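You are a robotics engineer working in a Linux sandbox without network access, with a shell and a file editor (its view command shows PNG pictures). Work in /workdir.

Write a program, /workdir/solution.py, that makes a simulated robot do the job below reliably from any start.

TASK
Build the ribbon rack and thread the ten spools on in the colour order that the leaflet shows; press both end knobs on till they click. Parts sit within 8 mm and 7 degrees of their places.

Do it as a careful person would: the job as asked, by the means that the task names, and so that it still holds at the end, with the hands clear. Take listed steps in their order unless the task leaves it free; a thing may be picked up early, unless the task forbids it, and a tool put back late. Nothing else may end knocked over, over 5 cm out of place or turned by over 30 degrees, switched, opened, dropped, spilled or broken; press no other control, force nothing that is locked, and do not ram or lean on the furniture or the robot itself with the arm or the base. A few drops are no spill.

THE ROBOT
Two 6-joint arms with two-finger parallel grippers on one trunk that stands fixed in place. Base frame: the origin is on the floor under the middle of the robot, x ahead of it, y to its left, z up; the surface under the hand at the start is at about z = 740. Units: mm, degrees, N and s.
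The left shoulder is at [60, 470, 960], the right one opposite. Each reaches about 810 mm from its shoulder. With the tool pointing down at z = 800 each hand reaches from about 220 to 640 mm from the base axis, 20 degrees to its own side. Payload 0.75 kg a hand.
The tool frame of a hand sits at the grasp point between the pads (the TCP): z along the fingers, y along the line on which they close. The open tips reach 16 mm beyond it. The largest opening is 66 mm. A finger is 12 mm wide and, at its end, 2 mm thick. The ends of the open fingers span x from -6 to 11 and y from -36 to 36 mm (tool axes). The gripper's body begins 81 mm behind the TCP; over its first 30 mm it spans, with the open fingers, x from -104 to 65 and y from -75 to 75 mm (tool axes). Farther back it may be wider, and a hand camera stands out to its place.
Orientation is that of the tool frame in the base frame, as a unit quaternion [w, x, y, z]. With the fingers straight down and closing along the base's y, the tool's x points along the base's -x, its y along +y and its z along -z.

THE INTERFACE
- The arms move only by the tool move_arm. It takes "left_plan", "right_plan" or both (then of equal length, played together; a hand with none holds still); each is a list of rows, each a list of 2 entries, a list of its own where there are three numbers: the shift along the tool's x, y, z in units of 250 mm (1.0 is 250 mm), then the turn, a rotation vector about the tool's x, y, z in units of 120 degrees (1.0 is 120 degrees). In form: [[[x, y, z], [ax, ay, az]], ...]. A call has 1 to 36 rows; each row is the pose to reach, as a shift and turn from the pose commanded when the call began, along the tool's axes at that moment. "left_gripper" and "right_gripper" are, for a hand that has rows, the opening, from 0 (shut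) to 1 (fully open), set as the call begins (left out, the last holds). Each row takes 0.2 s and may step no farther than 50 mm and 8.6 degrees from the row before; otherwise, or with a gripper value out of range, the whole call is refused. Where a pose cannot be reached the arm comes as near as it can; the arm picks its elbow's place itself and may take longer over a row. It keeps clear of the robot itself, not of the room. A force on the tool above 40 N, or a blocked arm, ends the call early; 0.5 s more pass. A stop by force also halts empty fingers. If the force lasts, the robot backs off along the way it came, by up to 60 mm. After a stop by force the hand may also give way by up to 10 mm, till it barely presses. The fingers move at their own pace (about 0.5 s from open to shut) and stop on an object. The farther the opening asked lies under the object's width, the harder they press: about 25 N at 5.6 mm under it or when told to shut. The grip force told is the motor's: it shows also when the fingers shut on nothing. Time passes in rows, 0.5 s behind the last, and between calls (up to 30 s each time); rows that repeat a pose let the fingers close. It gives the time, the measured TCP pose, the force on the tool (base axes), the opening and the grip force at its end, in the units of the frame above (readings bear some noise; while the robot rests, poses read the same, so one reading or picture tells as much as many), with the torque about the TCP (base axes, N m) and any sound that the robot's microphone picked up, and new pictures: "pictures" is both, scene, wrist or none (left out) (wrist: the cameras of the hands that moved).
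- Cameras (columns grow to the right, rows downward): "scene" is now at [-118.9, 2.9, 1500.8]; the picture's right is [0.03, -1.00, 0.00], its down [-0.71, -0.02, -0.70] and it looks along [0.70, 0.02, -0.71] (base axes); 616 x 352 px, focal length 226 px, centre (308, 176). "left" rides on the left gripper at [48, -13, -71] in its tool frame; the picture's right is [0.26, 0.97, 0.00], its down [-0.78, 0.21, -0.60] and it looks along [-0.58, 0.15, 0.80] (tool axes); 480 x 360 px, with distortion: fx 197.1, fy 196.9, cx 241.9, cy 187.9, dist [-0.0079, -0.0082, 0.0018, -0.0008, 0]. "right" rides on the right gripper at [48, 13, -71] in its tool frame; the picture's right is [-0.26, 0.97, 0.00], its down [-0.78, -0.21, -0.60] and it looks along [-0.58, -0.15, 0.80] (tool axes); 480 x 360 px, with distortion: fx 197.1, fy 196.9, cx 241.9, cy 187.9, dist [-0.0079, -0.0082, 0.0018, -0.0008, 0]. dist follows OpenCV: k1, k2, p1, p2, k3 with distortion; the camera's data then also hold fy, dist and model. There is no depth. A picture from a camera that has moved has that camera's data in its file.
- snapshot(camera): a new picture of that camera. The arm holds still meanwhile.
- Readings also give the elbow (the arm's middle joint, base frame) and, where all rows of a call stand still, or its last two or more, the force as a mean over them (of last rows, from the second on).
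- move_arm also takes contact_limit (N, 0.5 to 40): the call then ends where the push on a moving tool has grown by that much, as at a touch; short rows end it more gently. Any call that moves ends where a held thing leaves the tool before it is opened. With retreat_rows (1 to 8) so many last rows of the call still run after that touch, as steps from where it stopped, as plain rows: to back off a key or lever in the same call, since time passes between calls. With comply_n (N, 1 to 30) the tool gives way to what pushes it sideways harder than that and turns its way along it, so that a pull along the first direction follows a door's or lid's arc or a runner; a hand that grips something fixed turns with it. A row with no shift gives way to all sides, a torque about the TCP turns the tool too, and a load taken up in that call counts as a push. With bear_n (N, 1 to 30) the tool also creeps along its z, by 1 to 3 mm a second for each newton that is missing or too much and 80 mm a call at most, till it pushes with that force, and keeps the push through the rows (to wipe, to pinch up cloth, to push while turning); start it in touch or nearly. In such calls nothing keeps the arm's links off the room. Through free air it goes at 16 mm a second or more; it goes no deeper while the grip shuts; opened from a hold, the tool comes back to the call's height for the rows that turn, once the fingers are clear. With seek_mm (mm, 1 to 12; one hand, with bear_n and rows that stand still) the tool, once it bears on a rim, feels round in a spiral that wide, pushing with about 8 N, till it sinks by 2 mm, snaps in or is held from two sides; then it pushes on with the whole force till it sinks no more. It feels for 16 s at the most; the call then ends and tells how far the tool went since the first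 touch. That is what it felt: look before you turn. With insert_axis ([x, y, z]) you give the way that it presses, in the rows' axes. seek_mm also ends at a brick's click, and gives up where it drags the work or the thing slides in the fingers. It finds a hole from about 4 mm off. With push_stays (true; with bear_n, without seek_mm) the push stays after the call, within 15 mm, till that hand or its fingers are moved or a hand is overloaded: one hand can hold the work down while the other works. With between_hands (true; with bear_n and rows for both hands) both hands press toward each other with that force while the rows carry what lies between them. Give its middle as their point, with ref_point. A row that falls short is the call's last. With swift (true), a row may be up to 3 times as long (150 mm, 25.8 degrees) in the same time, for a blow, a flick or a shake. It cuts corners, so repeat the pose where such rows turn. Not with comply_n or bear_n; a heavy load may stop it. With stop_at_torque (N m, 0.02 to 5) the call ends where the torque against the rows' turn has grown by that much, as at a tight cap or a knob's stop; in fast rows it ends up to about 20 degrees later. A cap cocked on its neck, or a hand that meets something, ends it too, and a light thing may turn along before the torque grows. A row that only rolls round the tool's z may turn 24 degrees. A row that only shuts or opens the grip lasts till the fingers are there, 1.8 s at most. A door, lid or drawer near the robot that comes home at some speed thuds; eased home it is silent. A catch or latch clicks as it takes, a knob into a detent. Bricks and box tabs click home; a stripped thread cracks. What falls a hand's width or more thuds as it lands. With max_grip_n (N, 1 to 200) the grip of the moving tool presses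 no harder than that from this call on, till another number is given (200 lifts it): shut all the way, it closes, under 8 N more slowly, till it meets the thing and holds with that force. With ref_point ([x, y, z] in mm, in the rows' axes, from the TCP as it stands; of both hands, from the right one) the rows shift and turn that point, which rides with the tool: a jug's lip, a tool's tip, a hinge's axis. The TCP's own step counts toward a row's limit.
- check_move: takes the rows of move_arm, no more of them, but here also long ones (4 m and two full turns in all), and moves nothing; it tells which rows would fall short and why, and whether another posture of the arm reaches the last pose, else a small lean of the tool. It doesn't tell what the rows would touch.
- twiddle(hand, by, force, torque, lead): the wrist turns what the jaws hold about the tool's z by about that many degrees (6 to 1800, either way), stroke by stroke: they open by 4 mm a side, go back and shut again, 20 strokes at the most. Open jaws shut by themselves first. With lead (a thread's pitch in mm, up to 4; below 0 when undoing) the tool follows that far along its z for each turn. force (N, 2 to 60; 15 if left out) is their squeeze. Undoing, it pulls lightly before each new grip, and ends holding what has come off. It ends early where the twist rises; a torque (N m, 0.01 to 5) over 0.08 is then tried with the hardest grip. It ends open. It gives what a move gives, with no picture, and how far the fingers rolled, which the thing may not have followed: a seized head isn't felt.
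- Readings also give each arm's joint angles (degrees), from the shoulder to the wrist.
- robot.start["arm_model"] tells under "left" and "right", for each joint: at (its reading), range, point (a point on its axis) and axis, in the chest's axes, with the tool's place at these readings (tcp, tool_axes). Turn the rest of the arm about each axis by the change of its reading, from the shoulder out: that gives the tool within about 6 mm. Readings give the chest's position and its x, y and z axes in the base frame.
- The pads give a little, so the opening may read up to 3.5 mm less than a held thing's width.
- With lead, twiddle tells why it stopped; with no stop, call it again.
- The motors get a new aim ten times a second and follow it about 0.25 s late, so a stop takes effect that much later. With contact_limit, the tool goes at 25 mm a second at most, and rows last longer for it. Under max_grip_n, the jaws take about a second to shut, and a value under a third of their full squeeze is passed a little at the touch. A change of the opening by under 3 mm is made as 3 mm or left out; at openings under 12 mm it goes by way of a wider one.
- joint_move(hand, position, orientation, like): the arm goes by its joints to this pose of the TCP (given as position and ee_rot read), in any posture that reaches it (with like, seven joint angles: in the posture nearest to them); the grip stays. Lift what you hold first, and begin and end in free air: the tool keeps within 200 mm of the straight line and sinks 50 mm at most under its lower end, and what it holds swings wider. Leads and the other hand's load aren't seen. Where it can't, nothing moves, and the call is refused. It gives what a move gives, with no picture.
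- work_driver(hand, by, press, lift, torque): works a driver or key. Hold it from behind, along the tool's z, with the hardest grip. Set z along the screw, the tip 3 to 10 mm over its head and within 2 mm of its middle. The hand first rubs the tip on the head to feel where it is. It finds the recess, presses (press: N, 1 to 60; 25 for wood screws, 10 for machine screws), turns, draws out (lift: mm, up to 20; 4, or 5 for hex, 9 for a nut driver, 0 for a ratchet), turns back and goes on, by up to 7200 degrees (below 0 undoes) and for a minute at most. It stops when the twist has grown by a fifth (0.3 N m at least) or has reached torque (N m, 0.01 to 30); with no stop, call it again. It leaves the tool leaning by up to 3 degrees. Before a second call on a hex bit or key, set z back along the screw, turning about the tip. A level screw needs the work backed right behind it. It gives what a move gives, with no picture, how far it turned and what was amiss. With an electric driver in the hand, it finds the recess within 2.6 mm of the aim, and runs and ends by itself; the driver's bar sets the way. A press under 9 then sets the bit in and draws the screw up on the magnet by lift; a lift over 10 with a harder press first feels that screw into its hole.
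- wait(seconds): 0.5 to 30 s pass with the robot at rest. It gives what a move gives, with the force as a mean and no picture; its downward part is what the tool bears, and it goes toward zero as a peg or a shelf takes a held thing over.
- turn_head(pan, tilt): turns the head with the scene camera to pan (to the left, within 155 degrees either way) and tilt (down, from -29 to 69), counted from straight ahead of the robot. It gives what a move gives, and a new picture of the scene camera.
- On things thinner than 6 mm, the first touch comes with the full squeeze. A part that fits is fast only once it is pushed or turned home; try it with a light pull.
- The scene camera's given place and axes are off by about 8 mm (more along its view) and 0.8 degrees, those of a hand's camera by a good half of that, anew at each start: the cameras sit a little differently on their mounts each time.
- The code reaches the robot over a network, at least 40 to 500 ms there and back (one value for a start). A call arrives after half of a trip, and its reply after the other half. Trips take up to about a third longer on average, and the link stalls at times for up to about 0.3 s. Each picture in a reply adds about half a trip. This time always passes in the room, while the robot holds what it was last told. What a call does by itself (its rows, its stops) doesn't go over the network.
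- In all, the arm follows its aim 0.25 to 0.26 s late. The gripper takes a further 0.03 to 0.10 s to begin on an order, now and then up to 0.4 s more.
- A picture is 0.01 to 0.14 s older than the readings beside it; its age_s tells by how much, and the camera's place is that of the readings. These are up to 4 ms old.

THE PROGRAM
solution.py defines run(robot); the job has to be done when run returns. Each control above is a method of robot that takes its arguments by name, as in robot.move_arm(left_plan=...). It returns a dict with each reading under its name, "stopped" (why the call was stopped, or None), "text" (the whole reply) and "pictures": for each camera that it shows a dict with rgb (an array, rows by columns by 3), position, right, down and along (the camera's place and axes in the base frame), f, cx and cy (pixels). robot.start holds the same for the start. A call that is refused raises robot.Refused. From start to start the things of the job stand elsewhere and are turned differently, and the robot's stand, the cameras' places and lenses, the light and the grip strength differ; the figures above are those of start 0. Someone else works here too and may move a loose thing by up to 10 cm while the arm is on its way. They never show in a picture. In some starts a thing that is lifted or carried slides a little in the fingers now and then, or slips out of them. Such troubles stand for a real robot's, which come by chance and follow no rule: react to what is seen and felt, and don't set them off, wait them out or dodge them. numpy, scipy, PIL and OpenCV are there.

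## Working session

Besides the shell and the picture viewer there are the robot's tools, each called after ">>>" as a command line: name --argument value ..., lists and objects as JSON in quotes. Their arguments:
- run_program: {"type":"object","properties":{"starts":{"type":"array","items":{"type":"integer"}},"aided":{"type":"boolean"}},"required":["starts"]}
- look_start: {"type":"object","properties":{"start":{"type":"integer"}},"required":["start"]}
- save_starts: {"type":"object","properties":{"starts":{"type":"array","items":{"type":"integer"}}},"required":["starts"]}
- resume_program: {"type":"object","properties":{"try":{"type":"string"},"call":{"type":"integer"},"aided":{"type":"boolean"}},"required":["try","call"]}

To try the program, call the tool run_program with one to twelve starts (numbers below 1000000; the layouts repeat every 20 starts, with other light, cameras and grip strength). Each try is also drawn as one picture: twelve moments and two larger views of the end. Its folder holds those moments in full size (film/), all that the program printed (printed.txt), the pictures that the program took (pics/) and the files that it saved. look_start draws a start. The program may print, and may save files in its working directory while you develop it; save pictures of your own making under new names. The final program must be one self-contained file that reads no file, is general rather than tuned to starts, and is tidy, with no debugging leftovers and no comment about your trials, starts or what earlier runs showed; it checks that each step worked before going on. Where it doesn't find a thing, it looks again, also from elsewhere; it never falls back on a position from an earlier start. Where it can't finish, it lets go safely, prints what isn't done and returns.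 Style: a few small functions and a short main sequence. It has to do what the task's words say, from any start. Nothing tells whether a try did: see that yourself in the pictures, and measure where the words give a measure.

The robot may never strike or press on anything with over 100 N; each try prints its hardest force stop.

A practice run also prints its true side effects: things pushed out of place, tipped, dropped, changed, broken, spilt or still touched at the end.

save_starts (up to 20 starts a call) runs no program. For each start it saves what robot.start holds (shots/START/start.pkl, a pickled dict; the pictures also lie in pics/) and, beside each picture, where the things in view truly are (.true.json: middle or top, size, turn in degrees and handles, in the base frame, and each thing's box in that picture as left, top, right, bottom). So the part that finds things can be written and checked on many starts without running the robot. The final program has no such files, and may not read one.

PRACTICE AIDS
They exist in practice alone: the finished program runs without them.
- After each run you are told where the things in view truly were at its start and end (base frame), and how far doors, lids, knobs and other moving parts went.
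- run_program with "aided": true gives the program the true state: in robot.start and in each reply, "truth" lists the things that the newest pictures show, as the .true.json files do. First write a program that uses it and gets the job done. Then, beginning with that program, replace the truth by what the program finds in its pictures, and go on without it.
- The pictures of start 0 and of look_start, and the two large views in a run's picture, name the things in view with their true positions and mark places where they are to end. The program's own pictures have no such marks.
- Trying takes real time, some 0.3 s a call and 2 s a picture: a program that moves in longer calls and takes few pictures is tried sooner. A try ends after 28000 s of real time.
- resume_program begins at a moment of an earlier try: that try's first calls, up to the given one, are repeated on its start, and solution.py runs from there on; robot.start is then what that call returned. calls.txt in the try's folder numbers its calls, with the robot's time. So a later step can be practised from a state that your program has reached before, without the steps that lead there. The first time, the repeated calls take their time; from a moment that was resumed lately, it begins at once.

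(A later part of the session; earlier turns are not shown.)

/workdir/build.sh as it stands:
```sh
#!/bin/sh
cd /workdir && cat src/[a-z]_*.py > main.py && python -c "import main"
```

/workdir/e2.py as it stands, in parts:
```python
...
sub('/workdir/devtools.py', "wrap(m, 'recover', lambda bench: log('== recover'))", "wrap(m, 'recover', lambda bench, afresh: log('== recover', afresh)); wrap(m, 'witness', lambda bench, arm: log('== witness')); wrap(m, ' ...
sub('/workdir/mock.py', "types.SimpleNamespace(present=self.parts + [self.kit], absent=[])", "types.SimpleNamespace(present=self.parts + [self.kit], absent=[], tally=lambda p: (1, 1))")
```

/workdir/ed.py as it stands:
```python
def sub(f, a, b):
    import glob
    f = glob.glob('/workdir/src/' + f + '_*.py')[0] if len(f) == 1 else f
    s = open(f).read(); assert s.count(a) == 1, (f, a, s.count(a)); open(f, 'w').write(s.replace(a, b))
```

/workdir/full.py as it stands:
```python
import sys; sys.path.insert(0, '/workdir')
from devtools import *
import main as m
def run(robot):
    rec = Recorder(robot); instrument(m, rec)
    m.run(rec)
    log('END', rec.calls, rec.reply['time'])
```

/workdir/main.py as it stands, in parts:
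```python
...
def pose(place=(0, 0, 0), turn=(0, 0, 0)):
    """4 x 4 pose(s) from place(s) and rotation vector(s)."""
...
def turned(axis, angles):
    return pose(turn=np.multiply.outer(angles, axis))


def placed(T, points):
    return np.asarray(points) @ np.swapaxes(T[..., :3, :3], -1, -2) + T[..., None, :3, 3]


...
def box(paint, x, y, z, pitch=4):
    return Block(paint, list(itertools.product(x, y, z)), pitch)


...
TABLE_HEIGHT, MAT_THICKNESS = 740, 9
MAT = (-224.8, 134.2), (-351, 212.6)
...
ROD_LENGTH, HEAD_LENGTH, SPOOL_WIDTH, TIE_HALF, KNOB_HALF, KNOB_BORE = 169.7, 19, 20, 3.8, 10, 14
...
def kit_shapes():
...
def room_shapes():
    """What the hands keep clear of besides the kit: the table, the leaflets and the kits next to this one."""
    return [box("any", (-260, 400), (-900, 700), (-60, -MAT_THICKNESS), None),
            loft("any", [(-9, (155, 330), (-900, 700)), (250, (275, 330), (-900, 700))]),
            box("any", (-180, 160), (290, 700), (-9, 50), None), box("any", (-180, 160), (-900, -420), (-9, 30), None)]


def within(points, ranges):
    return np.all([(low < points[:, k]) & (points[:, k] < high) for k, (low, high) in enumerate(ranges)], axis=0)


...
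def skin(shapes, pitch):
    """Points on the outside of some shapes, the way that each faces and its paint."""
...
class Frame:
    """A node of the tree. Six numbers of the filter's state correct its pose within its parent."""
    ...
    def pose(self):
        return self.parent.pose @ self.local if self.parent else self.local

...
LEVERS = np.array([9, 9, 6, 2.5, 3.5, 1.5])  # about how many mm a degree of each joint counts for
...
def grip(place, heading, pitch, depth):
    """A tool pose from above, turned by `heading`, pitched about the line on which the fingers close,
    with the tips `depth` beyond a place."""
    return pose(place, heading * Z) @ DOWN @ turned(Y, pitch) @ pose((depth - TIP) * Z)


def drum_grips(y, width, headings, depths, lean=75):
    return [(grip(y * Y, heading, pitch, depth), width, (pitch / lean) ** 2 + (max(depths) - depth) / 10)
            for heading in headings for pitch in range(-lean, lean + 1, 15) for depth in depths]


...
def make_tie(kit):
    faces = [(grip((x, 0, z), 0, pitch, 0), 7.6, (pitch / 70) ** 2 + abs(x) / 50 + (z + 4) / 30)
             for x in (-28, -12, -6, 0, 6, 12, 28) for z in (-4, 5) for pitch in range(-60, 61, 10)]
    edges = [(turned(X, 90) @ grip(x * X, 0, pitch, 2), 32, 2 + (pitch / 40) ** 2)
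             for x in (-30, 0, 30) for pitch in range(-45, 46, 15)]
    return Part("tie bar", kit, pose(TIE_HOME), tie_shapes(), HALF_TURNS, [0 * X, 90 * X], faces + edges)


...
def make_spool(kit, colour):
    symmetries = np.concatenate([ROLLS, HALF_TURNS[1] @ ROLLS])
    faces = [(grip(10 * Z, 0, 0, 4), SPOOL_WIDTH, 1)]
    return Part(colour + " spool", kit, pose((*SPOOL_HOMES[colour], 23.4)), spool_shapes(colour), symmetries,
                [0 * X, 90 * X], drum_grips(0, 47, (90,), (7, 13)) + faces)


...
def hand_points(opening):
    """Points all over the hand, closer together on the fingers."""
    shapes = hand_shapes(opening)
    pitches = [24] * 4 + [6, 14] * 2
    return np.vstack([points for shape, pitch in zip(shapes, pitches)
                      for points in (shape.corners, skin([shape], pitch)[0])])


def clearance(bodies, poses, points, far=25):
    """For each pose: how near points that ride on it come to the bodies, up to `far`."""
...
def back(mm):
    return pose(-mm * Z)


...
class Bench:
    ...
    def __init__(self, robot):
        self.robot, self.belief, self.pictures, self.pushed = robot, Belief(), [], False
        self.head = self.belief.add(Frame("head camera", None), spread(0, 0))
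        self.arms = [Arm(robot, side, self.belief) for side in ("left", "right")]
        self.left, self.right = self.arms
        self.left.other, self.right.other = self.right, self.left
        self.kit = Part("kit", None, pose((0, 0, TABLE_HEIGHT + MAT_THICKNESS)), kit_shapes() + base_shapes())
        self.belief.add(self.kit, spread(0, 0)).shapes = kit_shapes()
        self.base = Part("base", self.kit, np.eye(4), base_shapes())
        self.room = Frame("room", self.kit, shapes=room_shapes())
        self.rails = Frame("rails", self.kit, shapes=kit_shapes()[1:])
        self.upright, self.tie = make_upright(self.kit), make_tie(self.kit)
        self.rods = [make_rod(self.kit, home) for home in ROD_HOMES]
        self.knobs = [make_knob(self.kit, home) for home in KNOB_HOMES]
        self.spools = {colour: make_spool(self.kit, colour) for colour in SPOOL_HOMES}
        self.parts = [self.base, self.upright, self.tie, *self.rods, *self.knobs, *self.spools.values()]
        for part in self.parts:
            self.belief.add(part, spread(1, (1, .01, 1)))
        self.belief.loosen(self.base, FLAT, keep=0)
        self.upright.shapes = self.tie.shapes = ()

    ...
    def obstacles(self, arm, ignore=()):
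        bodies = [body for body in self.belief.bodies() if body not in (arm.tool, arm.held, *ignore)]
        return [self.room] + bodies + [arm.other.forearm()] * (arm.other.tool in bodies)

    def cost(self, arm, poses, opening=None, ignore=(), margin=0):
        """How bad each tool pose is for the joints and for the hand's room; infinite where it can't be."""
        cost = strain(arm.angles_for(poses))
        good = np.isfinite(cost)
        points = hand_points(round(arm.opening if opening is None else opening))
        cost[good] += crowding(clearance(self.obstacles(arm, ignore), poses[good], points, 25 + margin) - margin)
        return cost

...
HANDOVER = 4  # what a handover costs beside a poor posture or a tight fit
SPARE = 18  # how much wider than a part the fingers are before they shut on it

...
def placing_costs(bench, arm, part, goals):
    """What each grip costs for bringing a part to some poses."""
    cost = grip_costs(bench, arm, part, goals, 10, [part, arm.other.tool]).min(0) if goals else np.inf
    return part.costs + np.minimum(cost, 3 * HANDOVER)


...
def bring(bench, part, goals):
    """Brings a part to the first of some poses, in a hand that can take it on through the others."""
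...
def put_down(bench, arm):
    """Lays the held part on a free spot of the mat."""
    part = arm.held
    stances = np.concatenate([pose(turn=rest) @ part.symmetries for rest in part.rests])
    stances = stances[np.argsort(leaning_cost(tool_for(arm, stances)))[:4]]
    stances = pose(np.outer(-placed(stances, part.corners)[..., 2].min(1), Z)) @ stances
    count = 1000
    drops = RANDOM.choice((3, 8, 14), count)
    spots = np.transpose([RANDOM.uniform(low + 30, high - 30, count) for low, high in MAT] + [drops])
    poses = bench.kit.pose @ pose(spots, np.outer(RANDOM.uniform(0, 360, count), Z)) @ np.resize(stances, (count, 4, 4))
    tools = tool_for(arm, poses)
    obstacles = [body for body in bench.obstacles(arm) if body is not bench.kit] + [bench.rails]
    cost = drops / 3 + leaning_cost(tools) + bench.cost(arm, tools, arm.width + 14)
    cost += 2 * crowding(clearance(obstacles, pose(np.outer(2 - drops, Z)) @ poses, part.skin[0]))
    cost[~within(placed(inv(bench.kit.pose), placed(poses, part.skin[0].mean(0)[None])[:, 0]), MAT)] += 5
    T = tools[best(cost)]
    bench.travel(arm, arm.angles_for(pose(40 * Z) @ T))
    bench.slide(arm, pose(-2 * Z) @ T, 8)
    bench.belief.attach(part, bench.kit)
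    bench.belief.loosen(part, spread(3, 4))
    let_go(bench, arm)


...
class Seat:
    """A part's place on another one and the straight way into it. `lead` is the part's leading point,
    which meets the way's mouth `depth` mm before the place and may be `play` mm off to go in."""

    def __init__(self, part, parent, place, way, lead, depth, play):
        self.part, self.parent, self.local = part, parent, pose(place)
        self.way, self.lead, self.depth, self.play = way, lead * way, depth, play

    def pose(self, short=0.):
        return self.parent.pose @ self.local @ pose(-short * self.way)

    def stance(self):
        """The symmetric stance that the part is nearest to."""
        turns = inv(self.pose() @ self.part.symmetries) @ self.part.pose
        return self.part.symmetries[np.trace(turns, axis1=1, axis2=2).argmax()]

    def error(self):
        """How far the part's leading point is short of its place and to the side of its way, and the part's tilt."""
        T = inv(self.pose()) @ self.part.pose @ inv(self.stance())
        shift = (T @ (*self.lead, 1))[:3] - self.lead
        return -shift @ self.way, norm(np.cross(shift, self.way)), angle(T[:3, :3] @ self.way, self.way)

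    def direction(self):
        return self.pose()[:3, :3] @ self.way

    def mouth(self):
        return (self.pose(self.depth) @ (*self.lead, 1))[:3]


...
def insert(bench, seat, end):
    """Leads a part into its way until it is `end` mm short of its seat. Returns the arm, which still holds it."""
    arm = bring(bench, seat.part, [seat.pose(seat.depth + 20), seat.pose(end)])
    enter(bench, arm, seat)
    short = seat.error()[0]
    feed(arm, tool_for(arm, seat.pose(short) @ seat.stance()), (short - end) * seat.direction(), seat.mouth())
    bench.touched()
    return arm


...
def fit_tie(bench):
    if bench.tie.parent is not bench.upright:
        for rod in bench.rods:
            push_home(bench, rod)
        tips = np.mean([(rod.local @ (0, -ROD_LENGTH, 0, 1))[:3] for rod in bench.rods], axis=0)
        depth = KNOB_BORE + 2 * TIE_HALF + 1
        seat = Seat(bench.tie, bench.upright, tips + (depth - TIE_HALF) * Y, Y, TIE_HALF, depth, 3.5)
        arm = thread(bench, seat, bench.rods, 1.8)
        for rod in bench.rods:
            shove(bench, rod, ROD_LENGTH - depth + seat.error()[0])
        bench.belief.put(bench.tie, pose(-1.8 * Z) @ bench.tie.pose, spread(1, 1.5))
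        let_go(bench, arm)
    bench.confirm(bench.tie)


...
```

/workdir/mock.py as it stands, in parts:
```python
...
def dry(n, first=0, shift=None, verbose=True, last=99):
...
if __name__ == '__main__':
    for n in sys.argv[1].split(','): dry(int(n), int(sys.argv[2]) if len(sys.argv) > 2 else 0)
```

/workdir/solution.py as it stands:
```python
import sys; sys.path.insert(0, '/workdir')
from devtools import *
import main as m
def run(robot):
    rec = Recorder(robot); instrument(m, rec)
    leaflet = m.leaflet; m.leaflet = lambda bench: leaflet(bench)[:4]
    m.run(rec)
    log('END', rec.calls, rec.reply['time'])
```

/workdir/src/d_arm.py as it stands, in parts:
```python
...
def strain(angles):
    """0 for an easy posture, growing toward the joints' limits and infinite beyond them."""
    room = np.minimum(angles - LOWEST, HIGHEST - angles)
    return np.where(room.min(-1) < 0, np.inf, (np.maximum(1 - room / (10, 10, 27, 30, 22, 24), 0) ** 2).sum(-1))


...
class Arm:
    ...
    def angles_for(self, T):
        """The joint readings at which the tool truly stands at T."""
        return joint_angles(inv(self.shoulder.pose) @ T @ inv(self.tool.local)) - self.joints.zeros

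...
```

```bash
cd /workdir; cat > e4.py <<'E'
from ed import sub
sub('f', '''            ends = np.minimum(room[0] + .3 * norm((path - start) * LEVERS, axis=1),
                              room[-1] + .3 * norm((path - goal) * LEVERS, axis=1))
            costs.append(len(path) + 8 * np.maximum(np.minimum(ends, 20) - room, 0).max() + 1e4 * (room < np.minimum(ends, 4)).any())
''', '''            wanted, needed = (np.minimum(room[0] + rate * norm((path - start) * LEVERS, axis=1),
                                         room[-1] + rate * norm((path - goal) * LEVERS, axis=1)) for rate in (.3, .07))
            costs.append(len(path) + 8 * np.maximum(np.minimum(wanted, 20) - room, 0).max()
                         + 1e4 * (room < np.minimum(needed - 1, 4)).any())
''')
E
python e4.py; ./build.sh; cat > t44.py <<'E'
from mock import *
import mock
sg = m.second_grips
def second(part, hold, width, costs):
    r = sg(part, hold, width, costs)
    if sys._getframe(1).f_code.co_name == 'hand_over':
        print('hold', hold[:3,3], hold[:3,2], 'placing', np.sort(costs)[:14], 'second', np.sort(r, axis=None)[:14])
        s, g = np.unravel_index(np.argsort(r, axis=None)[:12], r.shape)
        for a,b in zip(s,g): T = part.symmetries[a] @ part.grips[b]; print('   ', a, T[:3,3], T[:3,2], T[:3,0])
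    return r
m.second_grips = second
for n in (9,): dry(n, 13, last=15)
m.second_grips = sg
for n in (18,19): dry(n, 13, last=15)
E
OMP_NUM_THREADS=1 python t44.py
```

```text
hold [ 0.01 -0.   21.01] [ 0. -0. -1.] placing [ 8.    8.   12.   12.02 12.02 12.08 12.08 12.12 12.12 12.14 12.14 12.14 12.14 12.18] second [inf inf inf inf inf inf inf inf inf inf inf inf inf inf]
    0 [-41.86   0.     4.  ] [ 0.87  0.   -0.5 ] [-0.5   0.   -0.87]
    0 [-40.26   0.     6.28] [ 0.77  0.   -0.64] [-0.64  0.   -0.77]
    0 [-38.28   0.     8.26] [ 0.64  0.   -0.77] [-0.77  0.   -0.64]
    0 [-36.     0.     9.86] [ 0.5   0.   -0.87] [-0.87  0.   -0.5 ]
    0 [-33.47   0.    11.04] [ 0.34  0.   -0.94] [-0.94  0.   -0.34]
    0 [-30.78   0.    11.76] [ 0.17  0.   -0.98] [-0.98  0.   -0.17]
    0 [-28.   0.  12.] [ 0.  0. -1.] [-1.  0. -0.]
    0 [-25.22   0.    11.76] [-0.17  0.   -0.98] [-0.98  0.    0.17]
    0 [-22.53   0.    11.04] [-0.34  0.   -0.94] [-0.94  0.    0.34]
    0 [-20.     0.     9.86] [-0.5   0.   -0.87] [-0.87  0.    0.5 ]
    0 [-17.72   0.     8.26] [-0.64  0.   -0.77] [-0.77  0.    0.64]
    0 [-15.74   0.     6.28] [-0.77  0.   -0.64] [-0.64  0.    0.77]
9 tie bar pokeL0.8 pokeL0.8 L:w7.6,z[0.-0.-1.] stinf FAILURE no hand reaches there hand_over meeting
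18 tie bar pokeL0.8 pokeL0.8 L:w7.6,z[0.60.3-0.8] st0.7 (5s)
18 calls 23
19 tie bar pokeL0.8 pokeL0.8 L:w7.6,z[0.3-0.-0.9] stinf R:w7.6,z[-0.10.9-0.5] st0.2 (7s)
19 calls 33
```

```bash
cd /workdir; cat > e5.py <<'E'
from ed import sub
sub('a', '''    return [box("any", (-260, 400), (-900, 700), (-60, -MAT_THICKNESS), None),
''', '''    return [box("any", (-260, 400), (-900, 700), (-60, -MAT_THICKNESS), None), box("any", *MAT, (-60, 0), None),
''')
sub('g', '''    obstacles = [body for body in bench.obstacles(arm) if body is not bench.kit] + [bench.rails]
''', '''    obstacles = bench.obstacles(arm, [bench.kit])[1:] + [Frame("rails", bench.kit, shapes=bench.kit.shapes[1:])]
''')
sub('g', '''    cost[~within(placed(inv(bench.kit.pose), placed(poses, part.skin[0].mean(0)[None])[:, 0]), MAT)] += 5
''', '')
sub('g', '''    stances = pose(np.outer(-placed(stances, part.corners)[..., 2].min(1), Z)) @ stances
''', '''    corners = placed(stances, part.corners)
    stances = pose(-np.c_[corners.mean(1)[:, :2], corners[..., 2].min(1)]) @ stances
''')
sub('f', '''        self.rails = Frame("rails", self.kit, shapes=kit_shapes()[1:])
''', '')
sub('h', '''    which meets the way's mouth `depth` mm before the place and may be `play` mm off to go in."""

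    def __init__(self, part, parent, place, way, lead, depth, play):
        self.part, self.parent, self.local = part, parent, pose(place)
''', '''    which meets the way's mouth `depth` mm before the place and may be `play` mm off to go in.
    A part with wide holes may `lean` by some degrees on its way."""

    def __init__(self, part, parent, place, way, lead, depth, play, lean=0):
        self.part, self.parent, self.local, self.lean = part, parent, pose(place), turned(X, lean)
''')
sub('h', '''    def stance(self):
        """The symmetric stance that the part is nearest to."""
        turns = inv(self.pose() @ self.part.symmetries) @ self.part.pose
        return self.part.symmetries[np.trace(turns, axis1=1, axis2=2).argmax()]
''', '''    def goals(self, end=0):
        """The part's poses before the mouth and `end` mm short of the place."""
        return [self.pose(short) @ self.lean for short in (self.depth + 20, end)]

    def stance(self):
        """The symmetric stance that the part is nearest to."""
        stances = self.lean @ self.part.symmetries
        return stances[np.trace(inv(self.pose() @ stances) @ self.part.pose, axis1=1, axis2=2).argmax()]
''')
sub('h', "    arm = bring(bench, seat.part, [seat.pose(seat.depth + 20), seat.pose(end)])\n", "    arm = bring(bench, seat.part, seat.goals(end))\n")
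sub('h', '''        seat = Seat(bench.tie, bench.upright, tips + (depth - TIE_HALF) * Y, Y, TIE_HALF, depth, 3.5)
''', '''        seats = [Seat(bench.tie, bench.upright, tips + (depth - TIE_HALF) * Y, Y, TIE_HALF, depth, 3.5, lean)
                 for lean in (0, -7, 7, -12, 12)]
        seat = min(seats, key=lambda seat: 20 * abs(seat.lean[1, 2]) + min(
            placing_costs(bench, arm, bench.tie, seat.goals()).min() for arm in bench.arms))
''')
sub('e', '''    faces = [(grip((x, 0, z), 0, pitch, 0), 7.6, (pitch / 70) ** 2 + abs(x) / 50 + (z + 4) / 30)
             for x in (-28, -12, -6, 0, 6, 12, 28) for z in (-4, 5) for pitch in range(-60, 61, 10)]''',
'''    faces = [(grip((x, 0, z), 0, pitch, 0), 7.6, (pitch / 70) ** 2 + abs(x) / 50 + (z + 4) / 30)
             for x in (-28, -12, -6, 0, 6, 12, 28) for z in (-4, 5) for pitch in range(-60, 61, 10)]''')
E
python e5.py; ./build.sh; export OMP_NUM_THREADS=1; (timeout 570 python mock.py 9,0,1,2,3,4,5,6 > view/m1.txt 2>&1 &  timeout 570 python mock.py 10,12,14,15,17,18,19,7 > view/m2.txt 2>&1; wait); cat view/m1.txt view/m2.txt | grep -v spool | cut -c1-150 | awk '/FAIL|calls|tie|inf|st[2-9]|poke.[3-9]/'; cat view/m1.txt view/m2.txt | grep spool | awk '/FAIL|inf|st[3-9]/'
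```

```text
9 tie bar pokeL0.8 pokeL0.8 L:w7.6,z[0.0.-1.] stinf R:w7.6,z[-0.1.-0.3] st1.5 (7s)
9 far knob pokeL0.8 L:w20,z[-0.30.-1.] stinf R:w24,z[-0.21.-0.2] st0.8 pokeL0.7 pokeR1.8 (9s)
9 calls 434
0 tie bar pokeL0.8 pokeL0.8 L:w7.6,z[-0.20.3-0.9] st0.5 (9s)
0 far knob pokeL0.8 L:w20,z[-0.30.-1.] stinf R:w24,z[0.30.9-0.3] st0.4 pokeL0.7 pokeR1.1 (15s)
0 calls 406
1 tie bar pokeL0.8 pokeL0.8 L:w7.6,z[0.-0.-1.] stinf R:w7.6,z[-0.21.0.] st0.1 (12s)
1 calls 415
2 tie bar pokeL0.8 pokeL0.8 L:w7.6,z[0.2-0.-1.] st0.2 (7s)
2 calls 398
3 tie bar pokeL0.8 pokeL0.8 L:w7.6,z[0.-0.-1.] stinf R:w7.6,z[-0.31.-0.1] st0.2 (8s)
3 far knob pokeL0.8 L:w20,z[-0.30.-1.] stinf R:w24,z[0.30.9-0.3] st0.3 pokeL0.7 pokeR1.1 (14s)
3 calls 421
4 tie bar pokeL0.8 pokeL0.8 L:w7.6,z[0.-0.-1.] stinf R:w7.6,z[-0.31.-0.1] st0.2 (10s)
4 far knob pokeL0.8 L:w20,z[-0.30.-1.] stinf R:w24,z[0.30.9-0.3] st0.3 pokeL0.7 pokeR1.1 (15s)
4 calls 421
10 tie bar pokeL0.8 pokeL0.8 L:w7.6,z[0.1-0.6-0.8] st0.7 (6s)
10 far knob pokeL0.8 L:w20,z[-0.30.-1.] stinf R:w24,z[0.30.9-0.3] st0.5 pokeL0.7 pokeR1.2 (13s)
10 calls 406
12 tie bar pokeL0.8 pokeL0.8 L:w7.6,z[0.1-0.3-0.9] stinf R:w7.6,z[-0.10.9-0.3] st0.2 (7s)
12 far knob pokeL0.8 L:w20,z[-0.30.-1.] stinf R:w24,z[0.30.9-0.3] st0.5 pokeL0.7 pokeR1.2 (14s)
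12 calls 417
14 tie bar pokeL0.8 pokeL0.8 L:w7.6,z[-0.2-0.-1.] stinf R:w7.6,z[-0.10.9-0.3] st0.8 (5s)
14 far knob pokeL0.8 L:w20,z[-0.30.-1.] stinf R:w24,z[0.21.-0.2] st0.6 pokeL0.8 pokeR1.3 (11s)
14 calls 420
15 tie bar pokeL0.8 pokeL0.8 L:w32,z[0.0.-1.] stinf R:w7.6,z[0.0.8-0.7] stinf L:w7.6,z[-0.2-1.-0.2] st0.2 (13s)
15 calls 420
17 tie bar pokeL0.8 pokeL0.8 L:w7.6,z[0.0.-1.] stinf R:w7.6,z[-0.60.7-0.4] st0.8 (5s)
17 far knob pokeL0.8 L:w20,z[-0.30.-1.] stinf R:w24,z[0.21.-0.2] st0.6 pokeL0.8 pokeR1.3 (11s)
17 calls 419
18 tie bar pokeL0.8 pokeL0.8 L:w7.6,z[0.60.3-0.8] st0.7 (7s)
18 far knob pokeL0.8 L:w20,z[-0.30.-1.] stinf R:w24,z[0.30.9-0.3] st0.5 pokeL0.7 pokeR1.2 (12s)
18 calls 405
19 tie bar pokeL0.8 pokeL0.8 L:w7.6,z[0.3-0.-0.9] stinf R:w7.6,z[-0.10.9-0.5] st0.2 (7s)
19 far knob pokeL0.8 L:w20,z[-0.30.-1.] stinf R:w24,z[0.30.9-0.3] st0.3 pokeL0.7 pokeR1.1 (14s)
19 calls 421
7 tie bar pokeL0.8 pokeL0.8 L:w7.6,z[0.-0.2-1.] st0.2 (9s)
7 calls 400
9 pink spool R:w20,z[0.70.-0.7] stinf L:w47,z[0.1-1.-0.2] stinf R:w47,z[0.50.4-0.8] st2.8 (4s)
5 pink spool FAILURE no hand reaches there pick choose
6 pink spool FAILURE no hand reaches there pick choose
```

```bash
cd /workdir; cat > t45.py <<'E'
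from mock import *
import mock
ch = m.choose
def choose(bench, part, goals):
    if 'pink' in part.name:
        print(part.pose[:3,3])
        for arm in bench.arms:
            T = (part.pose @ part.symmetries[:, None] @ part.grips); W = np.broadcast_to(part.widths, T.shape[:2]).ravel(); T = T.reshape(-1,4,4)
            s = strain(arm.angles_for(T)); s2 = strain(arm.angles_for(pose(40*Z)@T)); s3 = strain(arm.angles_for(T@back(70)))
            rows=[]
            for k in np.flatnonzero(np.isfinite(s) & (T[:,2,2]<-.1)):
                r = [(round(float(clearance([b], T[k:k+1], hand_points(int(min(W[k]+18,66))))[0]),1), b.name) for b in bench.obstacles(arm)]
                rows.append((min(r), W[k], T[k,:3,2], T[k,:3,0], s[k].round(1), s2[k].round(1), s3[k].round(1), arm.angles_for(T[k]).round()))
            for r in sorted(rows, key=lambda r:-r[0][0])[:7]: print(arm.side, *r)
    return ch(bench, part, goals)
m.choose = choose
dry(5, 8, last=10)
E
OMP_NUM_THREADS=1 python t45.py
```

```text
[604.25  -5.15 772.4 ]
left (-2.1, 'room') 47 [ 0.43 -0.5  -0.75] [ 0.25  0.87 -0.43] 0.9 0.3 0.2 [-39.  68.  40. -12.  32.  67.]
left (-2.4, 'room') 47 [ 0.35 -0.71 -0.61] [ 0.35  0.71 -0.61] 0.8 0.2 0.1 [-35.  67.  47. -54.  28. 108.]
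left (-4.3, 'blue spool') 47 [ 0.43 -0.5  -0.75] [-0.25 -0.87  0.43] 0.9 0.3 0.2 [ -39.   68.   40.  -12.   32. -113.]
left (-6.3, 'room') 47 [ 0.68 -0.26 -0.68] [-0.18 -0.97  0.18] 1.2 0.4 inf [ -46.   68.   42.   37.   31. -156.]
left (-7.1, 'room') 47 [ 0.68 -0.26 -0.68] [ 0.18  0.97 -0.18] 0.9 0.3 0.1 [-46.  68.  42.  37.  31.  24.]
left (-8.0, 'room') 47 [ 0.5  -0.71 -0.5 ] [ 0.5   0.71 -0.5 ] 1.4 0.7 inf [-37.  64.  59. -95.  16. 159.]
left (-10.2, 'room') 47 [ 0.84 -0.26 -0.48] [-0.22 -0.97  0.13] 1.4 1.2 0.0 [-49.  67.  52.  84.  27. 162.]
right (-0.4, 'room') 47 [ 0.43  0.5  -0.75] [-0.25  0.87  0.43] 0.5 0.1 0.2 [ 38.  65.  45.  14.  30. 111.]
right (-2.1, 'room') 47 [ 0.43  0.5  -0.75] [ 0.25 -0.87 -0.43] 0.5 0.1 0.2 [ 38.  65.  45.  14.  30. -69.]
right (-2.4, 'room') 47 [ 0.35  0.71 -0.61] [ 0.35 -0.71 -0.61] 0.5 0.1 0.1 [  34.   65.   51.   57.   28. -112.]
right (-3.5, 'room') 47 [ 0.35  0.71 -0.61] [-0.35  0.71  0.61] 0.5 0.1 0.1 [34. 65. 51. 57. 28. 68.]
right (-3.6, 'room') 47 [ 0.35  0.71 -0.61] [-0.35  0.71  0.61] 0.8 0.2 0.1 [34. 67. 48. 56. 28. 70.]
right (-4.9, 'room') 47 [ 0.43  0.5  -0.75] [-0.25  0.87  0.43] 0.8 0.2 0.2 [ 39.  67.  42.  14.  31. 111.]
right (-6.0, 'room') 47 [ 0.5   0.71 -0.5 ] [-0.5   0.71  0.5 ] 0.8 0.6 0.3 [36. 63. 61. 99. 17. 16.]
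5 pink spool FAILURE no hand reaches there choose choose
```

```bash
cd /workdir; cat > e6.py <<'E'
from ed import sub
sub('e', 'drum_grips(0, 47, (90,), (7, 13))', 'drum_grips(0, 47, (90,), (3, 7, 13))')
sub('g', 'SPARE = 18 ', 'SPARE = 16 ')
sub('/workdir/mock.py', "for n in sys.argv[1].split(','): dry(int(n), int(sys.argv[2]) if len(sys.argv) > 2 else 0)", "for n in sys.argv[1].split(','):\n        n, *shift = map(int, n.split(':')); print('shift', shift) if shift else 0; dry(n, int(sys.argv[2]) if len(sys.argv) > 2 else 0, shift or None)")
E
python e6.py; ./build.sh; export OMP_NUM_THREADS=1; (timeout 570 python mock.py 5,9,0:100:50,0:100:100 > view/m1.txt 2>&1 &  timeout 570 python mock.py 6,0:50:50,0:50:-100,0:100:-100 > view/m2.txt 2>&1; wait); cat view/m1.txt view/m2.txt | cut -c1-150 | awk '/shift|FAIL|calls|pink|inf|st[3-9]|poke.[3-9]/'
```

```text
5 pink spool L:w47,z[0.4-0.5-0.7] st0.7 (1s)
5 far knob pokeL0.8 L:w24,z[0.0.3-1.] st0.8 pokeL0.7 pokeR5.8 (6s)
5 calls 400
9 pink spool R:w47,z[0.40.7-0.6] st2.5 (1s)
9 tie bar pokeL0.8 pokeL0.8 L:w7.6,z[0.0.-1.] stinf R:w7.6,z[-0.1.-0.3] st1.5 (6s)
9 far knob pokeL0.8 L:w20,z[-0.30.-1.] stinf R:w24,z[-0.21.-0.2] st0.8 pokeL0.7 pokeR1.8 (8s)
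9 calls 415
shift [100, 50]
0 blue spool R:w20,z[0.5-0.-0.9] stinf L:w47,z[0.-1.-0.2] st1.8 (4s)
0 purple spool R:w20,z[0.0.-1.] stinf L:w47,z[-0.-1.-0.3] st2.2 (5s)
0 pink spool R:w47,z[0.40.5-0.8] stinf FAILURE no hand reaches there hand_over meeting
shift [100, 100]
0 red spool R:w47,z[0.40.5-0.8] stinf L:w47,z[-0.-0.7-0.7] st0.1 (2s)
0 yellow spool R:w20,z[0.5-0.-0.9] stinf L:w47,z[0.-1.-0.2] st0.5 (5s)
0 pink spool FAILURE no hand reaches there pick choose
6 pink spool L:w47,z[0.4-0.5-0.7] st0.7 (1s)
6 far knob pokeL0.8 L:w24,z[0.0.3-1.] st0.8 pokeL0.7 pokeR5.8 (7s)
6 calls 399
shift [50, 50]
0 pink spool R:w47,z[0.20.7-0.7] st1.5 (1s)
0 far knob pokeL0.8 L:w20,z[-0.30.-1.] stinf R:w24,z[-0.21.-0.2] st0.7 pokeL0.7 pokeR1.8 (11s)
0 calls 411
shift [50, -100]
0 pink spool R:w47,z[0.0.3-1.] st0.5 (1s)
0 tie bar pokeL0.8 pokeL0.8 L:w7.6,z[-0.10.1-1.] stinf R:w7.6,z[0.30.9-0.4] st0.2 (8s)
0 near knob pokeL0.8 L:w20,z[-0.30.-1.] stinf R:w24,z[0.30.9-0.3] st0.3 pokeL0.7 pokeR1.1 (14s)
0 calls 420
shift [100, -100]
0 pink spool R:w47,z[0.30.3-0.9] st0.8 (1s)
0 tie bar pokeL0.8 pokeL0.8 L:w7.6,z[0.-0.-1.] stinf R:w7.6,z[0.1.-0.3] st0.3 (6s)
0 far knob pokeL0.8 L:w20,z[-0.30.-1.] stinf R:w24,z[-0.21.-0.2] st0.2 pokeL0.8 pokeR1.2 (10s)
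0 near knob pokeL0.8 L:w20,z[-0.30.-1.] stinf R:w24,z[0.21.-0.2] st0.3 pokeL0.7 pokeR1.1 (14s)
0 calls 427
```

```bash
cd /workdir; cp full.py solution.py
```

```text
(no output)
```

>>> run_program --starts '[0,5,9,15,17,19]'

```text
start 0: the program ran to its end; ended at 1266 s after 557 calls; force stops 0; side effects: none; picture: runs/035_start0/film.png
truly, at the start (base frame, mm): white upright middle [480.0, 251.0, 797.0], turned -90.0 degrees; headed rod middle [342.0, 104.0, 767.0], turned 0.0 degrees; blue ribbon spool middle [471.0, -105.0, 772.0], turned 0.0 degrees; purple ribbon spool middle [388.0, -161.0, 772.0], turned 0.0 degrees; pink ribbon spool middle [554.0, -105.0, 772.0], turned 0.0 degrees; grey ribbon spool middle [388.0, -49.0, 772.0], turned 0.0 degrees; black ribbon spool middle [305.0, -105.0, 772.0], turned 0.0 degrees; headed rod middle [286.0, 104.0, 767.0], turned 0.0 degrees; red ribbon spool middle [554.0, -161.0, 772.0], turned 0.0 degrees; orange ribbon spool middle [305.0, -49.0, 772.0], turned 0.0 degrees; yellow ribbon spool middle [471.0, -161.0, 772.0], turned 0.0 degrees; green ribbon spool middle [305.0, -161.0, 772.0], turned 0.0 degrees; teal ribbon spool middle [388.0, -105.0, 772.0], turned 0.0 degrees; white tie bar middle [400.0, 340.0, 765.0], turned 35.0 degrees; brown end knob middle [325.0, 330.0, 761.0], turned 0.0 degrees; brown end knob middle [325.0, 267.0, 761.0], turned 0.0 degrees
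truly, at the end (base frame, mm): white upright middle [475.0, 157.0, 805.0], turned -90.0 degrees; headed rod middle [518.0, 104.0, 823.0], turned 167.0 degrees; blue ribbon spool middle [518.0, 125.0, 821.0], turned 4.0 degrees; purple ribbon spool middle [519.0, 105.0, 820.0], turned 3.0 degrees; pink ribbon spool middle [518.0, 85.0, 819.0], turned 4.0 degrees; grey ribbon spool middle [519.0, 65.0, 819.0], turned 3.0 degrees; black ribbon spool middle [519.0, 45.0, 818.0], turned 4.0 degrees; headed rod middle [433.0, 105.0, 823.0], turned 14.0 degrees; red ribbon spool middle [432.0, 124.0, 821.0], turned 9.0 degrees; orange ribbon spool middle [432.0, 104.0, 820.0], turned 9.0 degrees; yellow ribbon spool middle [433.0, 84.0, 819.0], turned 173.0 degrees; green ribbon spool middle [433.0, 64.0, 819.0], turned 173.0 degrees; teal ribbon spool middle [432.0, 44.0, 818.0], turned 8.0 degrees; white tie bar middle [476.0, 29.0, 819.0], turned -90.0 degrees; brown end knob middle [433.0, 14.0, 820.0], turned 3.0 degrees; brown end knob middle [519.0, 13.0, 820.0], turned -175.0 degrees
Trying again: a knob did not click.
Trying again: the fingers missed the knob.
The rack is built.

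start 5: the program ran to its end; ended at 1195 s after 624 calls; force stops 0; side effects: none; picture: runs/035_start5/film.png
truly, at the start (base frame, mm): white upright middle [530.0, 351.0, 797.0], turned -90.0 degrees; headed rod middle [392.0, 204.0, 767.0], turned 0.0 degrees; blue ribbon spool middle [521.0, -5.0, 772.0], turned 0.0 degrees; purple ribbon spool middle [438.0, -61.0, 772.0], turned 0.0 degrees; pink ribbon spool middle [604.0, -5.0, 772.0], turned 0.0 degrees; grey ribbon spool middle [438.0, 51.0, 772.0], turned 0.0 degrees; black ribbon spool middle [355.0, -5.0, 772.0], turned 0.0 degrees; headed rod middle [336.0, 204.0, 767.0], turned 0.0 degrees; red ribbon spool middle [604.0, -61.0, 772.0], turned 0.0 degrees; orange ribbon spool middle [355.0, 51.0, 772.0], turned 0.0 degrees; yellow ribbon spool middle [521.0, -61.0, 772.0], turned 0.0 degrees; green ribbon spool middle [355.0, -61.0, 772.0], turned 0.0 degrees; teal ribbon spool middle [438.0, -5.0, 772.0], turned 0.0 degrees; white tie bar middle [530.0, 434.0, 765.0], turned -90.0 degrees; brown end knob middle [375.0, 430.0, 761.0], turned 0.0 degrees; brown end knob middle [375.0, 367.0, 761.0], turned 0.0 degrees
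truly, at the end (base frame, mm): white upright middle [525.0, 256.0, 805.0], turned -90.0 degrees; headed rod middle [568.0, 203.0, 823.0], turned 166.0 degrees; blue ribbon spool middle [567.0, 221.0, 821.0], turned 9.0 degrees; purple ribbon spool middle [568.0, 201.0, 820.0], turned 3.0 degrees; pink ribbon spool middle [569.0, 180.0, 819.0], turned 10.0 degrees; grey ribbon spool middle [568.0, 160.0, 818.0], turned 4.0 degrees; black ribbon spool middle [568.0, 140.0, 818.0], turned 4.0 degrees; headed rod middle [482.0, 202.0, 823.0], turned 165.0 degrees; red ribbon spool middle [482.0, 221.0, 821.0], turned 3.0 degrees; orange ribbon spool middle [481.0, 201.0, 820.0], turned 1.0 degrees; yellow ribbon spool middle [482.0, 181.0, 819.0], turned 2.0 degrees; green ribbon spool middle [482.0, 161.0, 819.0], turned 8.0 degrees; teal ribbon spool middle [482.0, 141.0, 818.0], turned 8.0 degrees; white tie bar middle [525.0, 126.0, 819.0], turned 90.0 degrees; brown end knob middle [481.0, 111.0, 820.0], turned 11.0 degrees; brown end knob middle [568.0, 112.0, 820.0], turned 1.0 degrees
Trying again: a knob did not click.
Trying again: a knob did not click.
Trying again: a knob did not click.
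The rack is built.

start 9: the program ran to its end; ended at 1817 s after 766 calls; force stops 0; side effects: none; picture: runs/035_start9/film.png
truly, at the start (base frame, mm): white upright middle [580.0, 251.0, 797.0], turned -90.0 degrees; headed rod middle [442.0, 104.0, 767.0], turned 0.0 degrees; blue ribbon spool middle [571.0, -105.0, 772.0], turned 0.0 degrees; purple ribbon spool middle [488.0, -161.0, 772.0], turned 0.0 degrees; pink ribbon spool middle [654.0, -105.0, 772.0], turned 0.0 degrees; grey ribbon spool middle [488.0, -49.0, 772.0], turned 0.0 degrees; black ribbon spool middle [405.0, -105.0, 772.0], turned 0.0 degrees; headed rod middle [386.0, 104.0, 767.0], turned 0.0 degrees; red ribbon spool middle [654.0, -161.0, 772.0], turned 0.0 degrees; orange ribbon spool middle [405.0, -49.0, 772.0], turned 0.0 degrees; yellow ribbon spool middle [571.0, -161.0, 772.0], turned 0.0 degrees; green ribbon spool middle [405.0, -161.0, 772.0], turned 0.0 degrees; teal ribbon spool middle [488.0, -105.0, 772.0], turned 0.0 degrees; white tie bar middle [580.0, 334.0, 765.0], turned -90.0 degrees; brown end knob middle [425.0, 330.0, 761.0], turned 0.0 degrees; brown end knob middle [425.0, 267.0, 761.0], turned 0.0 degrees
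truly, at the end (base frame, mm): white upright middle [576.0, 157.0, 805.0], turned -90.0 degrees; headed rod middle [619.0, 106.0, 823.0], turned 14.0 degrees; blue ribbon spool middle [618.0, 125.0, 821.0], turned 3.0 degrees; purple ribbon spool middle [618.0, 105.0, 820.0], turned 3.0 degrees; pink ribbon spool middle [619.0, 85.0, 820.0], turned 9.0 degrees; grey ribbon spool middle [619.0, 65.0, 819.0], turned 2.0 degrees; black ribbon spool middle [619.0, 45.0, 818.0], turned 1.0 degrees; headed rod middle [532.0, 105.0, 823.0], turned 13.0 degrees; red ribbon spool middle [533.0, 124.0, 821.0], turned 7.0 degrees; orange ribbon spool middle [533.0, 104.0, 820.0], turned 1.0 degrees; yellow ribbon spool middle [533.0, 84.0, 820.0], turned 1.0 degrees; green ribbon spool middle [533.0, 65.0, 819.0], turned 7.0 degrees; teal ribbon spool middle [532.0, 45.0, 818.0], turned 1.0 degrees; white tie bar middle [575.0, 30.0, 819.0], turned -89.0 degrees; brown end knob middle [532.0, 14.0, 820.0], turned 2.0 degrees; brown end knob middle [619.0, 15.0, 820.0], turned -178.0 degrees
Trying again: no hand reaches there.
Trying again: no hand reaches there.
Trying again: a knob did not click.
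Trying again: a knob did not click.
Trying again: a knob did not click.
Trying again: a knob did not click.
The rack is built.

start 15: the program ran to its end; ended at 1010 s after 491 calls; force stops 1, the hardest at 40 N; side effects: none; picture: runs/035_start15/film.png
truly, at the start (base frame, mm): white upright middle [480.0, 351.0, 797.0], turned -90.0 degrees; headed rod middle [342.0, 204.0, 767.0], turned 0.0 degrees; blue ribbon spool middle [471.0, -5.0, 772.0], turned 0.0 degrees; purple ribbon spool middle [388.0, -61.0, 772.0], turned 0.0 degrees; pink ribbon spool middle [554.0, -5.0, 772.0], turned 0.0 degrees; grey ribbon spool middle [388.0, 51.0, 772.0], turned 0.0 degrees; black ribbon spool middle [305.0, -5.0, 772.0], turned 0.0 degrees; headed rod middle [286.0, 204.0, 767.0], turned 0.0 degrees; red ribbon spool middle [554.0, -61.0, 772.0], turned 0.0 degrees; orange ribbon spool middle [305.0, 51.0, 772.0], turned 0.0 degrees; yellow ribbon spool middle [471.0, -61.0, 772.0], turned 0.0 degrees; green ribbon spool middle [305.0, -61.0, 772.0], turned 0.0 degrees; teal ribbon spool middle [388.0, -5.0, 772.0], turned 0.0 degrees; white tie bar middle [448.0, 493.0, 753.0], turned 104.0 degrees; brown end knob middle [325.0, 430.0, 761.0], turned 0.0 degrees; brown end knob middle [325.0, 367.0, 761.0], turned 0.0 degrees
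truly, at the end (base frame, mm): white upright middle [475.0, 256.0, 805.0], turned -90.0 degrees; headed rod middle [518.0, 203.0, 823.0], turned 166.0 degrees; blue ribbon spool middle [518.0, 211.0, 820.0], turned 0.0 degrees; purple ribbon spool middle [518.0, 191.0, 820.0], turned 0.0 degrees; pink ribbon spool middle [518.0, 171.0, 819.0], turned 172.0 degrees; grey ribbon spool middle [518.0, 151.0, 818.0], turned 4.0 degrees; black ribbon spool middle [518.0, 129.0, 817.0], turned 8.0 degrees; headed rod middle [432.0, 203.0, 823.0], turned 14.0 degrees; red ribbon spool middle [432.0, 212.0, 820.0], turned 4.0 degrees; orange ribbon spool middle [432.0, 192.0, 820.0], turned 177.0 degrees; yellow ribbon spool middle [432.0, 172.0, 819.0], turned 8.0 degrees; green ribbon spool middle [432.0, 152.0, 818.0], turned 9.0 degrees; teal ribbon spool middle [433.0, 130.0, 817.0], turned 7.0 degrees; white tie bar middle [238.0, -156.0, 744.0], turned -166.0 degrees; brown end knob middle [325.0, 430.0, 761.0], turned 0.0 degrees; brown end knob middle [325.0, 367.0, 761.0], turned 0.0 degrees
Trying again: no free way.
Trying again: the fingers missed the tie bar.
Trying again: the tie bar is not where it should be.
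Trying again: no hand reaches there.
Trying again: no hand reaches there.
Trying again: no hand reaches there.
Stopped, since no hand reaches there. Not done: tie bar, far knob, near knob.

start 17: the program ran to its end; ended at 1465 s after 687 calls; force stops 0; side effects: none; picture: runs/035_start17/film.png
truly, at the start (base frame, mm): white upright middle [580.0, 201.0, 797.0], turned -90.0 degrees; headed rod middle [442.0, 54.0, 767.0], turned 0.0 degrees; blue ribbon spool middle [571.0, -155.0, 772.0], turned 0.0 degrees; purple ribbon spool middle [488.0, -211.0, 772.0], turned 0.0 degrees; pink ribbon spool middle [654.0, -155.0, 772.0], turned 0.0 degrees; grey ribbon spool middle [488.0, -99.0, 772.0], turned 0.0 degrees; black ribbon spool middle [405.0, -155.0, 772.0], turned 0.0 degrees; headed rod middle [386.0, 54.0, 767.0], turned 0.0 degrees; red ribbon spool middle [654.0, -211.0, 772.0], turned 0.0 degrees; orange ribbon spool middle [405.0, -99.0, 772.0], turned 0.0 degrees; yellow ribbon spool middle [571.0, -211.0, 772.0], turned 0.0 degrees; green ribbon spool middle [405.0, -211.0, 772.0], turned 0.0 degrees; teal ribbon spool middle [488.0, -155.0, 772.0], turned 0.0 degrees; white tie bar middle [549.0, 299.0, 765.0], turned -89.0 degrees; brown end knob middle [425.0, 280.0, 761.0], turned 0.0 degrees; brown end knob middle [425.0, 217.0, 761.0], turned 0.0 degrees
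truly, at the end (base frame, mm): white upright middle [575.0, 107.0, 805.0], turned -90.0 degrees; headed rod middle [618.0, 53.0, 823.0], turned 14.0 degrees; blue ribbon spool middle [619.0, 72.0, 821.0], turned 3.0 degrees; purple ribbon spool middle [619.0, 52.0, 820.0], turned 3.0 degrees; pink ribbon spool middle [619.0, 32.0, 819.0], turned 4.0 degrees; grey ribbon spool middle [618.0, 12.0, 819.0], turned 3.0 degrees; black ribbon spool middle [619.0, -8.0, 818.0], turned 3.0 degrees; headed rod middle [532.0, 55.0, 823.0], turned 14.0 degrees; red ribbon spool middle [532.0, 73.0, 821.0], turned 4.0 degrees; orange ribbon spool middle [532.0, 53.0, 820.0], turned 1.0 degrees; yellow ribbon spool middle [532.0, 33.0, 819.0], turned 1.0 degrees; green ribbon spool middle [532.0, 13.0, 819.0], turned 4.0 degrees; teal ribbon spool middle [532.0, -7.0, 818.0], turned 2.0 degrees; white tie bar middle [575.0, -22.0, 819.0], turned 89.0 degrees; brown end knob middle [532.0, -36.0, 820.0], turned -177.0 degrees; brown end knob middle [619.0, -37.0, 820.0], turned -177.0 degrees
Trying again: no hand reaches there.
Trying again: no hand reaches there.
Trying again: no hand reaches there.
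Trying again: a knob did not click.
The rack is built.

start 19: the program ran to its end; ended at 1134 s after 567 calls; force stops 0; side effects: none; picture: runs/035_start19/film.png
truly, at the start (base frame, mm): white upright middle [514.0, 196.0, 797.0], turned -105.0 degrees; headed rod middle [342.0, 54.0, 767.0], turned 0.0 degrees; blue ribbon spool middle [471.0, -155.0, 772.0], turned 0.0 degrees; purple ribbon spool middle [388.0, -211.0, 772.0], turned 0.0 degrees; pink ribbon spool middle [554.0, -155.0, 772.0], turned 0.0 degrees; grey ribbon spool middle [388.0, -99.0, 772.0], turned 0.0 degrees; black ribbon spool middle [305.0, -155.0, 772.0], turned 0.0 degrees; headed rod middle [286.0, 54.0, 767.0], turned 0.0 degrees; red ribbon spool middle [554.0, -211.0, 772.0], turned 0.0 degrees; orange ribbon spool middle [305.0, -99.0, 772.0], turned 0.0 degrees; yellow ribbon spool middle [471.0, -211.0, 772.0], turned 0.0 degrees; green ribbon spool middle [305.0, -211.0, 772.0], turned 0.0 degrees; teal ribbon spool middle [388.0, -155.0, 772.0], turned 0.0 degrees; white tie bar middle [608.0, 325.0, 756.0], turned -97.0 degrees; brown end knob middle [325.0, 280.0, 761.0], turned 0.0 degrees; brown end knob middle [325.0, 217.0, 761.0], turned 0.0 degrees
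truly, at the end (base frame, mm): white upright middle [475.0, 107.0, 805.0], turned 90.0 degrees; headed rod middle [518.0, 54.0, 823.0], turned 166.0 degrees; blue ribbon spool middle [518.0, 75.0, 821.0], turned 4.0 degrees; purple ribbon spool middle [518.0, 55.0, 820.0], turned 8.0 degrees; pink ribbon spool middle [518.0, 35.0, 819.0], turned 4.0 degrees; grey ribbon spool middle [518.0, 15.0, 819.0], turned 6.0 degrees; black ribbon spool middle [518.0, -5.0, 818.0], turned 98.0 degrees; headed rod middle [432.0, 54.0, 823.0], turned 13.0 degrees; red ribbon spool middle [432.0, 75.0, 821.0], turned 4.0 degrees; orange ribbon spool middle [432.0, 55.0, 820.0], turned 8.0 degrees; yellow ribbon spool middle [432.0, 35.0, 820.0], turned 172.0 degrees; green ribbon spool middle [432.0, 15.0, 819.0], turned 8.0 degrees; teal ribbon spool middle [432.0, -5.0, 818.0], turned 172.0 degrees; white tie bar middle [475.0, -20.0, 819.0], turned 90.0 degrees; brown end knob middle [431.0, -37.0, 820.0], turned 1.0 degrees; brown end knob middle [518.0, -37.0, 820.0], turned -170.0 degrees
The rack is built.
```

```bash
cd /workdir
for s in 0 5 9 15 17 19; do echo "--- $s"; grep '^!!\|^== feel\|^== witness\|^== put\|^== find' runs/035_start$s/log.txt | cut -c1-130; done
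```

```text
--- 0
== find upright
== find tie bar
!! [463] FAILURE in fit_knob: a knob did not click @ ['fit_knob']
!! [506] FAILURE in grasp: the fingers missed the knob @ ['grasp']
--- 5
== find upright
== find tie bar
== feel
== feel
!! [552] FAILURE in fit_knob: a knob did not click @ ['fit_knob']
!! [574] FAILURE in fit_knob: a knob did not click @ ['fit_knob']
!! [595] FAILURE in fit_knob: a knob did not click @ ['fit_knob']
--- 9
== find upright
== find tie bar
== feel
== feel
== witness
== feel
!! [471] FAILURE in fit_tie: no hand reaches there @ ['fit_tie', 'thread', 'insert', 'bring', 'best']
!! [523] FAILURE in fit_tie: no hand reaches there @ ['fit_tie', 'thread', 'insert', 'bring', 'best']
== put down tie bar
!! [625] FAILURE in fit_knob: a knob did not click @ ['fit_knob']
!! [645] FAILURE in fit_knob: a knob did not click @ ['fit_knob']
!! [665] FAILURE in fit_knob: a knob did not click @ ['fit_knob']
== feel
!! [740] FAILURE in fit_knob: a knob did not click @ ['fit_knob']
--- 15
== find upright
== find tie bar
!! [409] FAILURE in hand_over: no free way @ ['hand_over', 'park', 'travel']
!! [426] FAILURE in grasp: the fingers missed the tie bar @ ['grasp']
== put down tie bar
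!! [441] FAILURE in confirm: the tie bar is not where it should be @ ['confirm']
== find tie bar
!! [464] FAILURE in fit_tie: no hand reaches there @ ['fit_tie', 'thread', 'insert', 'bring', 'pick', 'choose', 'best']
!! [479] FAILURE in fit_tie: no hand reaches there @ ['fit_tie', 'thread', 'insert', 'bring', 'pick', 'choose', 'best']
!! [484] FAILURE in fit_tie: no hand reaches there @ ['fit_tie', 'thread', 'insert', 'bring', 'pick', 'choose', 'best']
!! [488] FAILURE in fit_tie: no hand reaches there @ ['fit_tie', 'thread', 'insert', 'bring', 'pick', 'choose', 'best']
--- 17
== find upright
== find tie bar
== feel
!! [418] FAILURE in fit_tie: no hand reaches there @ ['fit_tie', 'thread', 'insert', 'bring', 'best']
!! [446] FAILURE in hand_over: no hand reaches there @ ['hand_over', 'meeting', 'best']
== put down tie bar
!! [482] FAILURE in fit_tie: no hand reaches there @ ['fit_tie', 'thread', 'insert', 'bring', 'best']
!! [601] FAILURE in fit_knob: a knob did not click @ ['fit_knob']
--- 19
== find upright
== find tie bar
== feel
```

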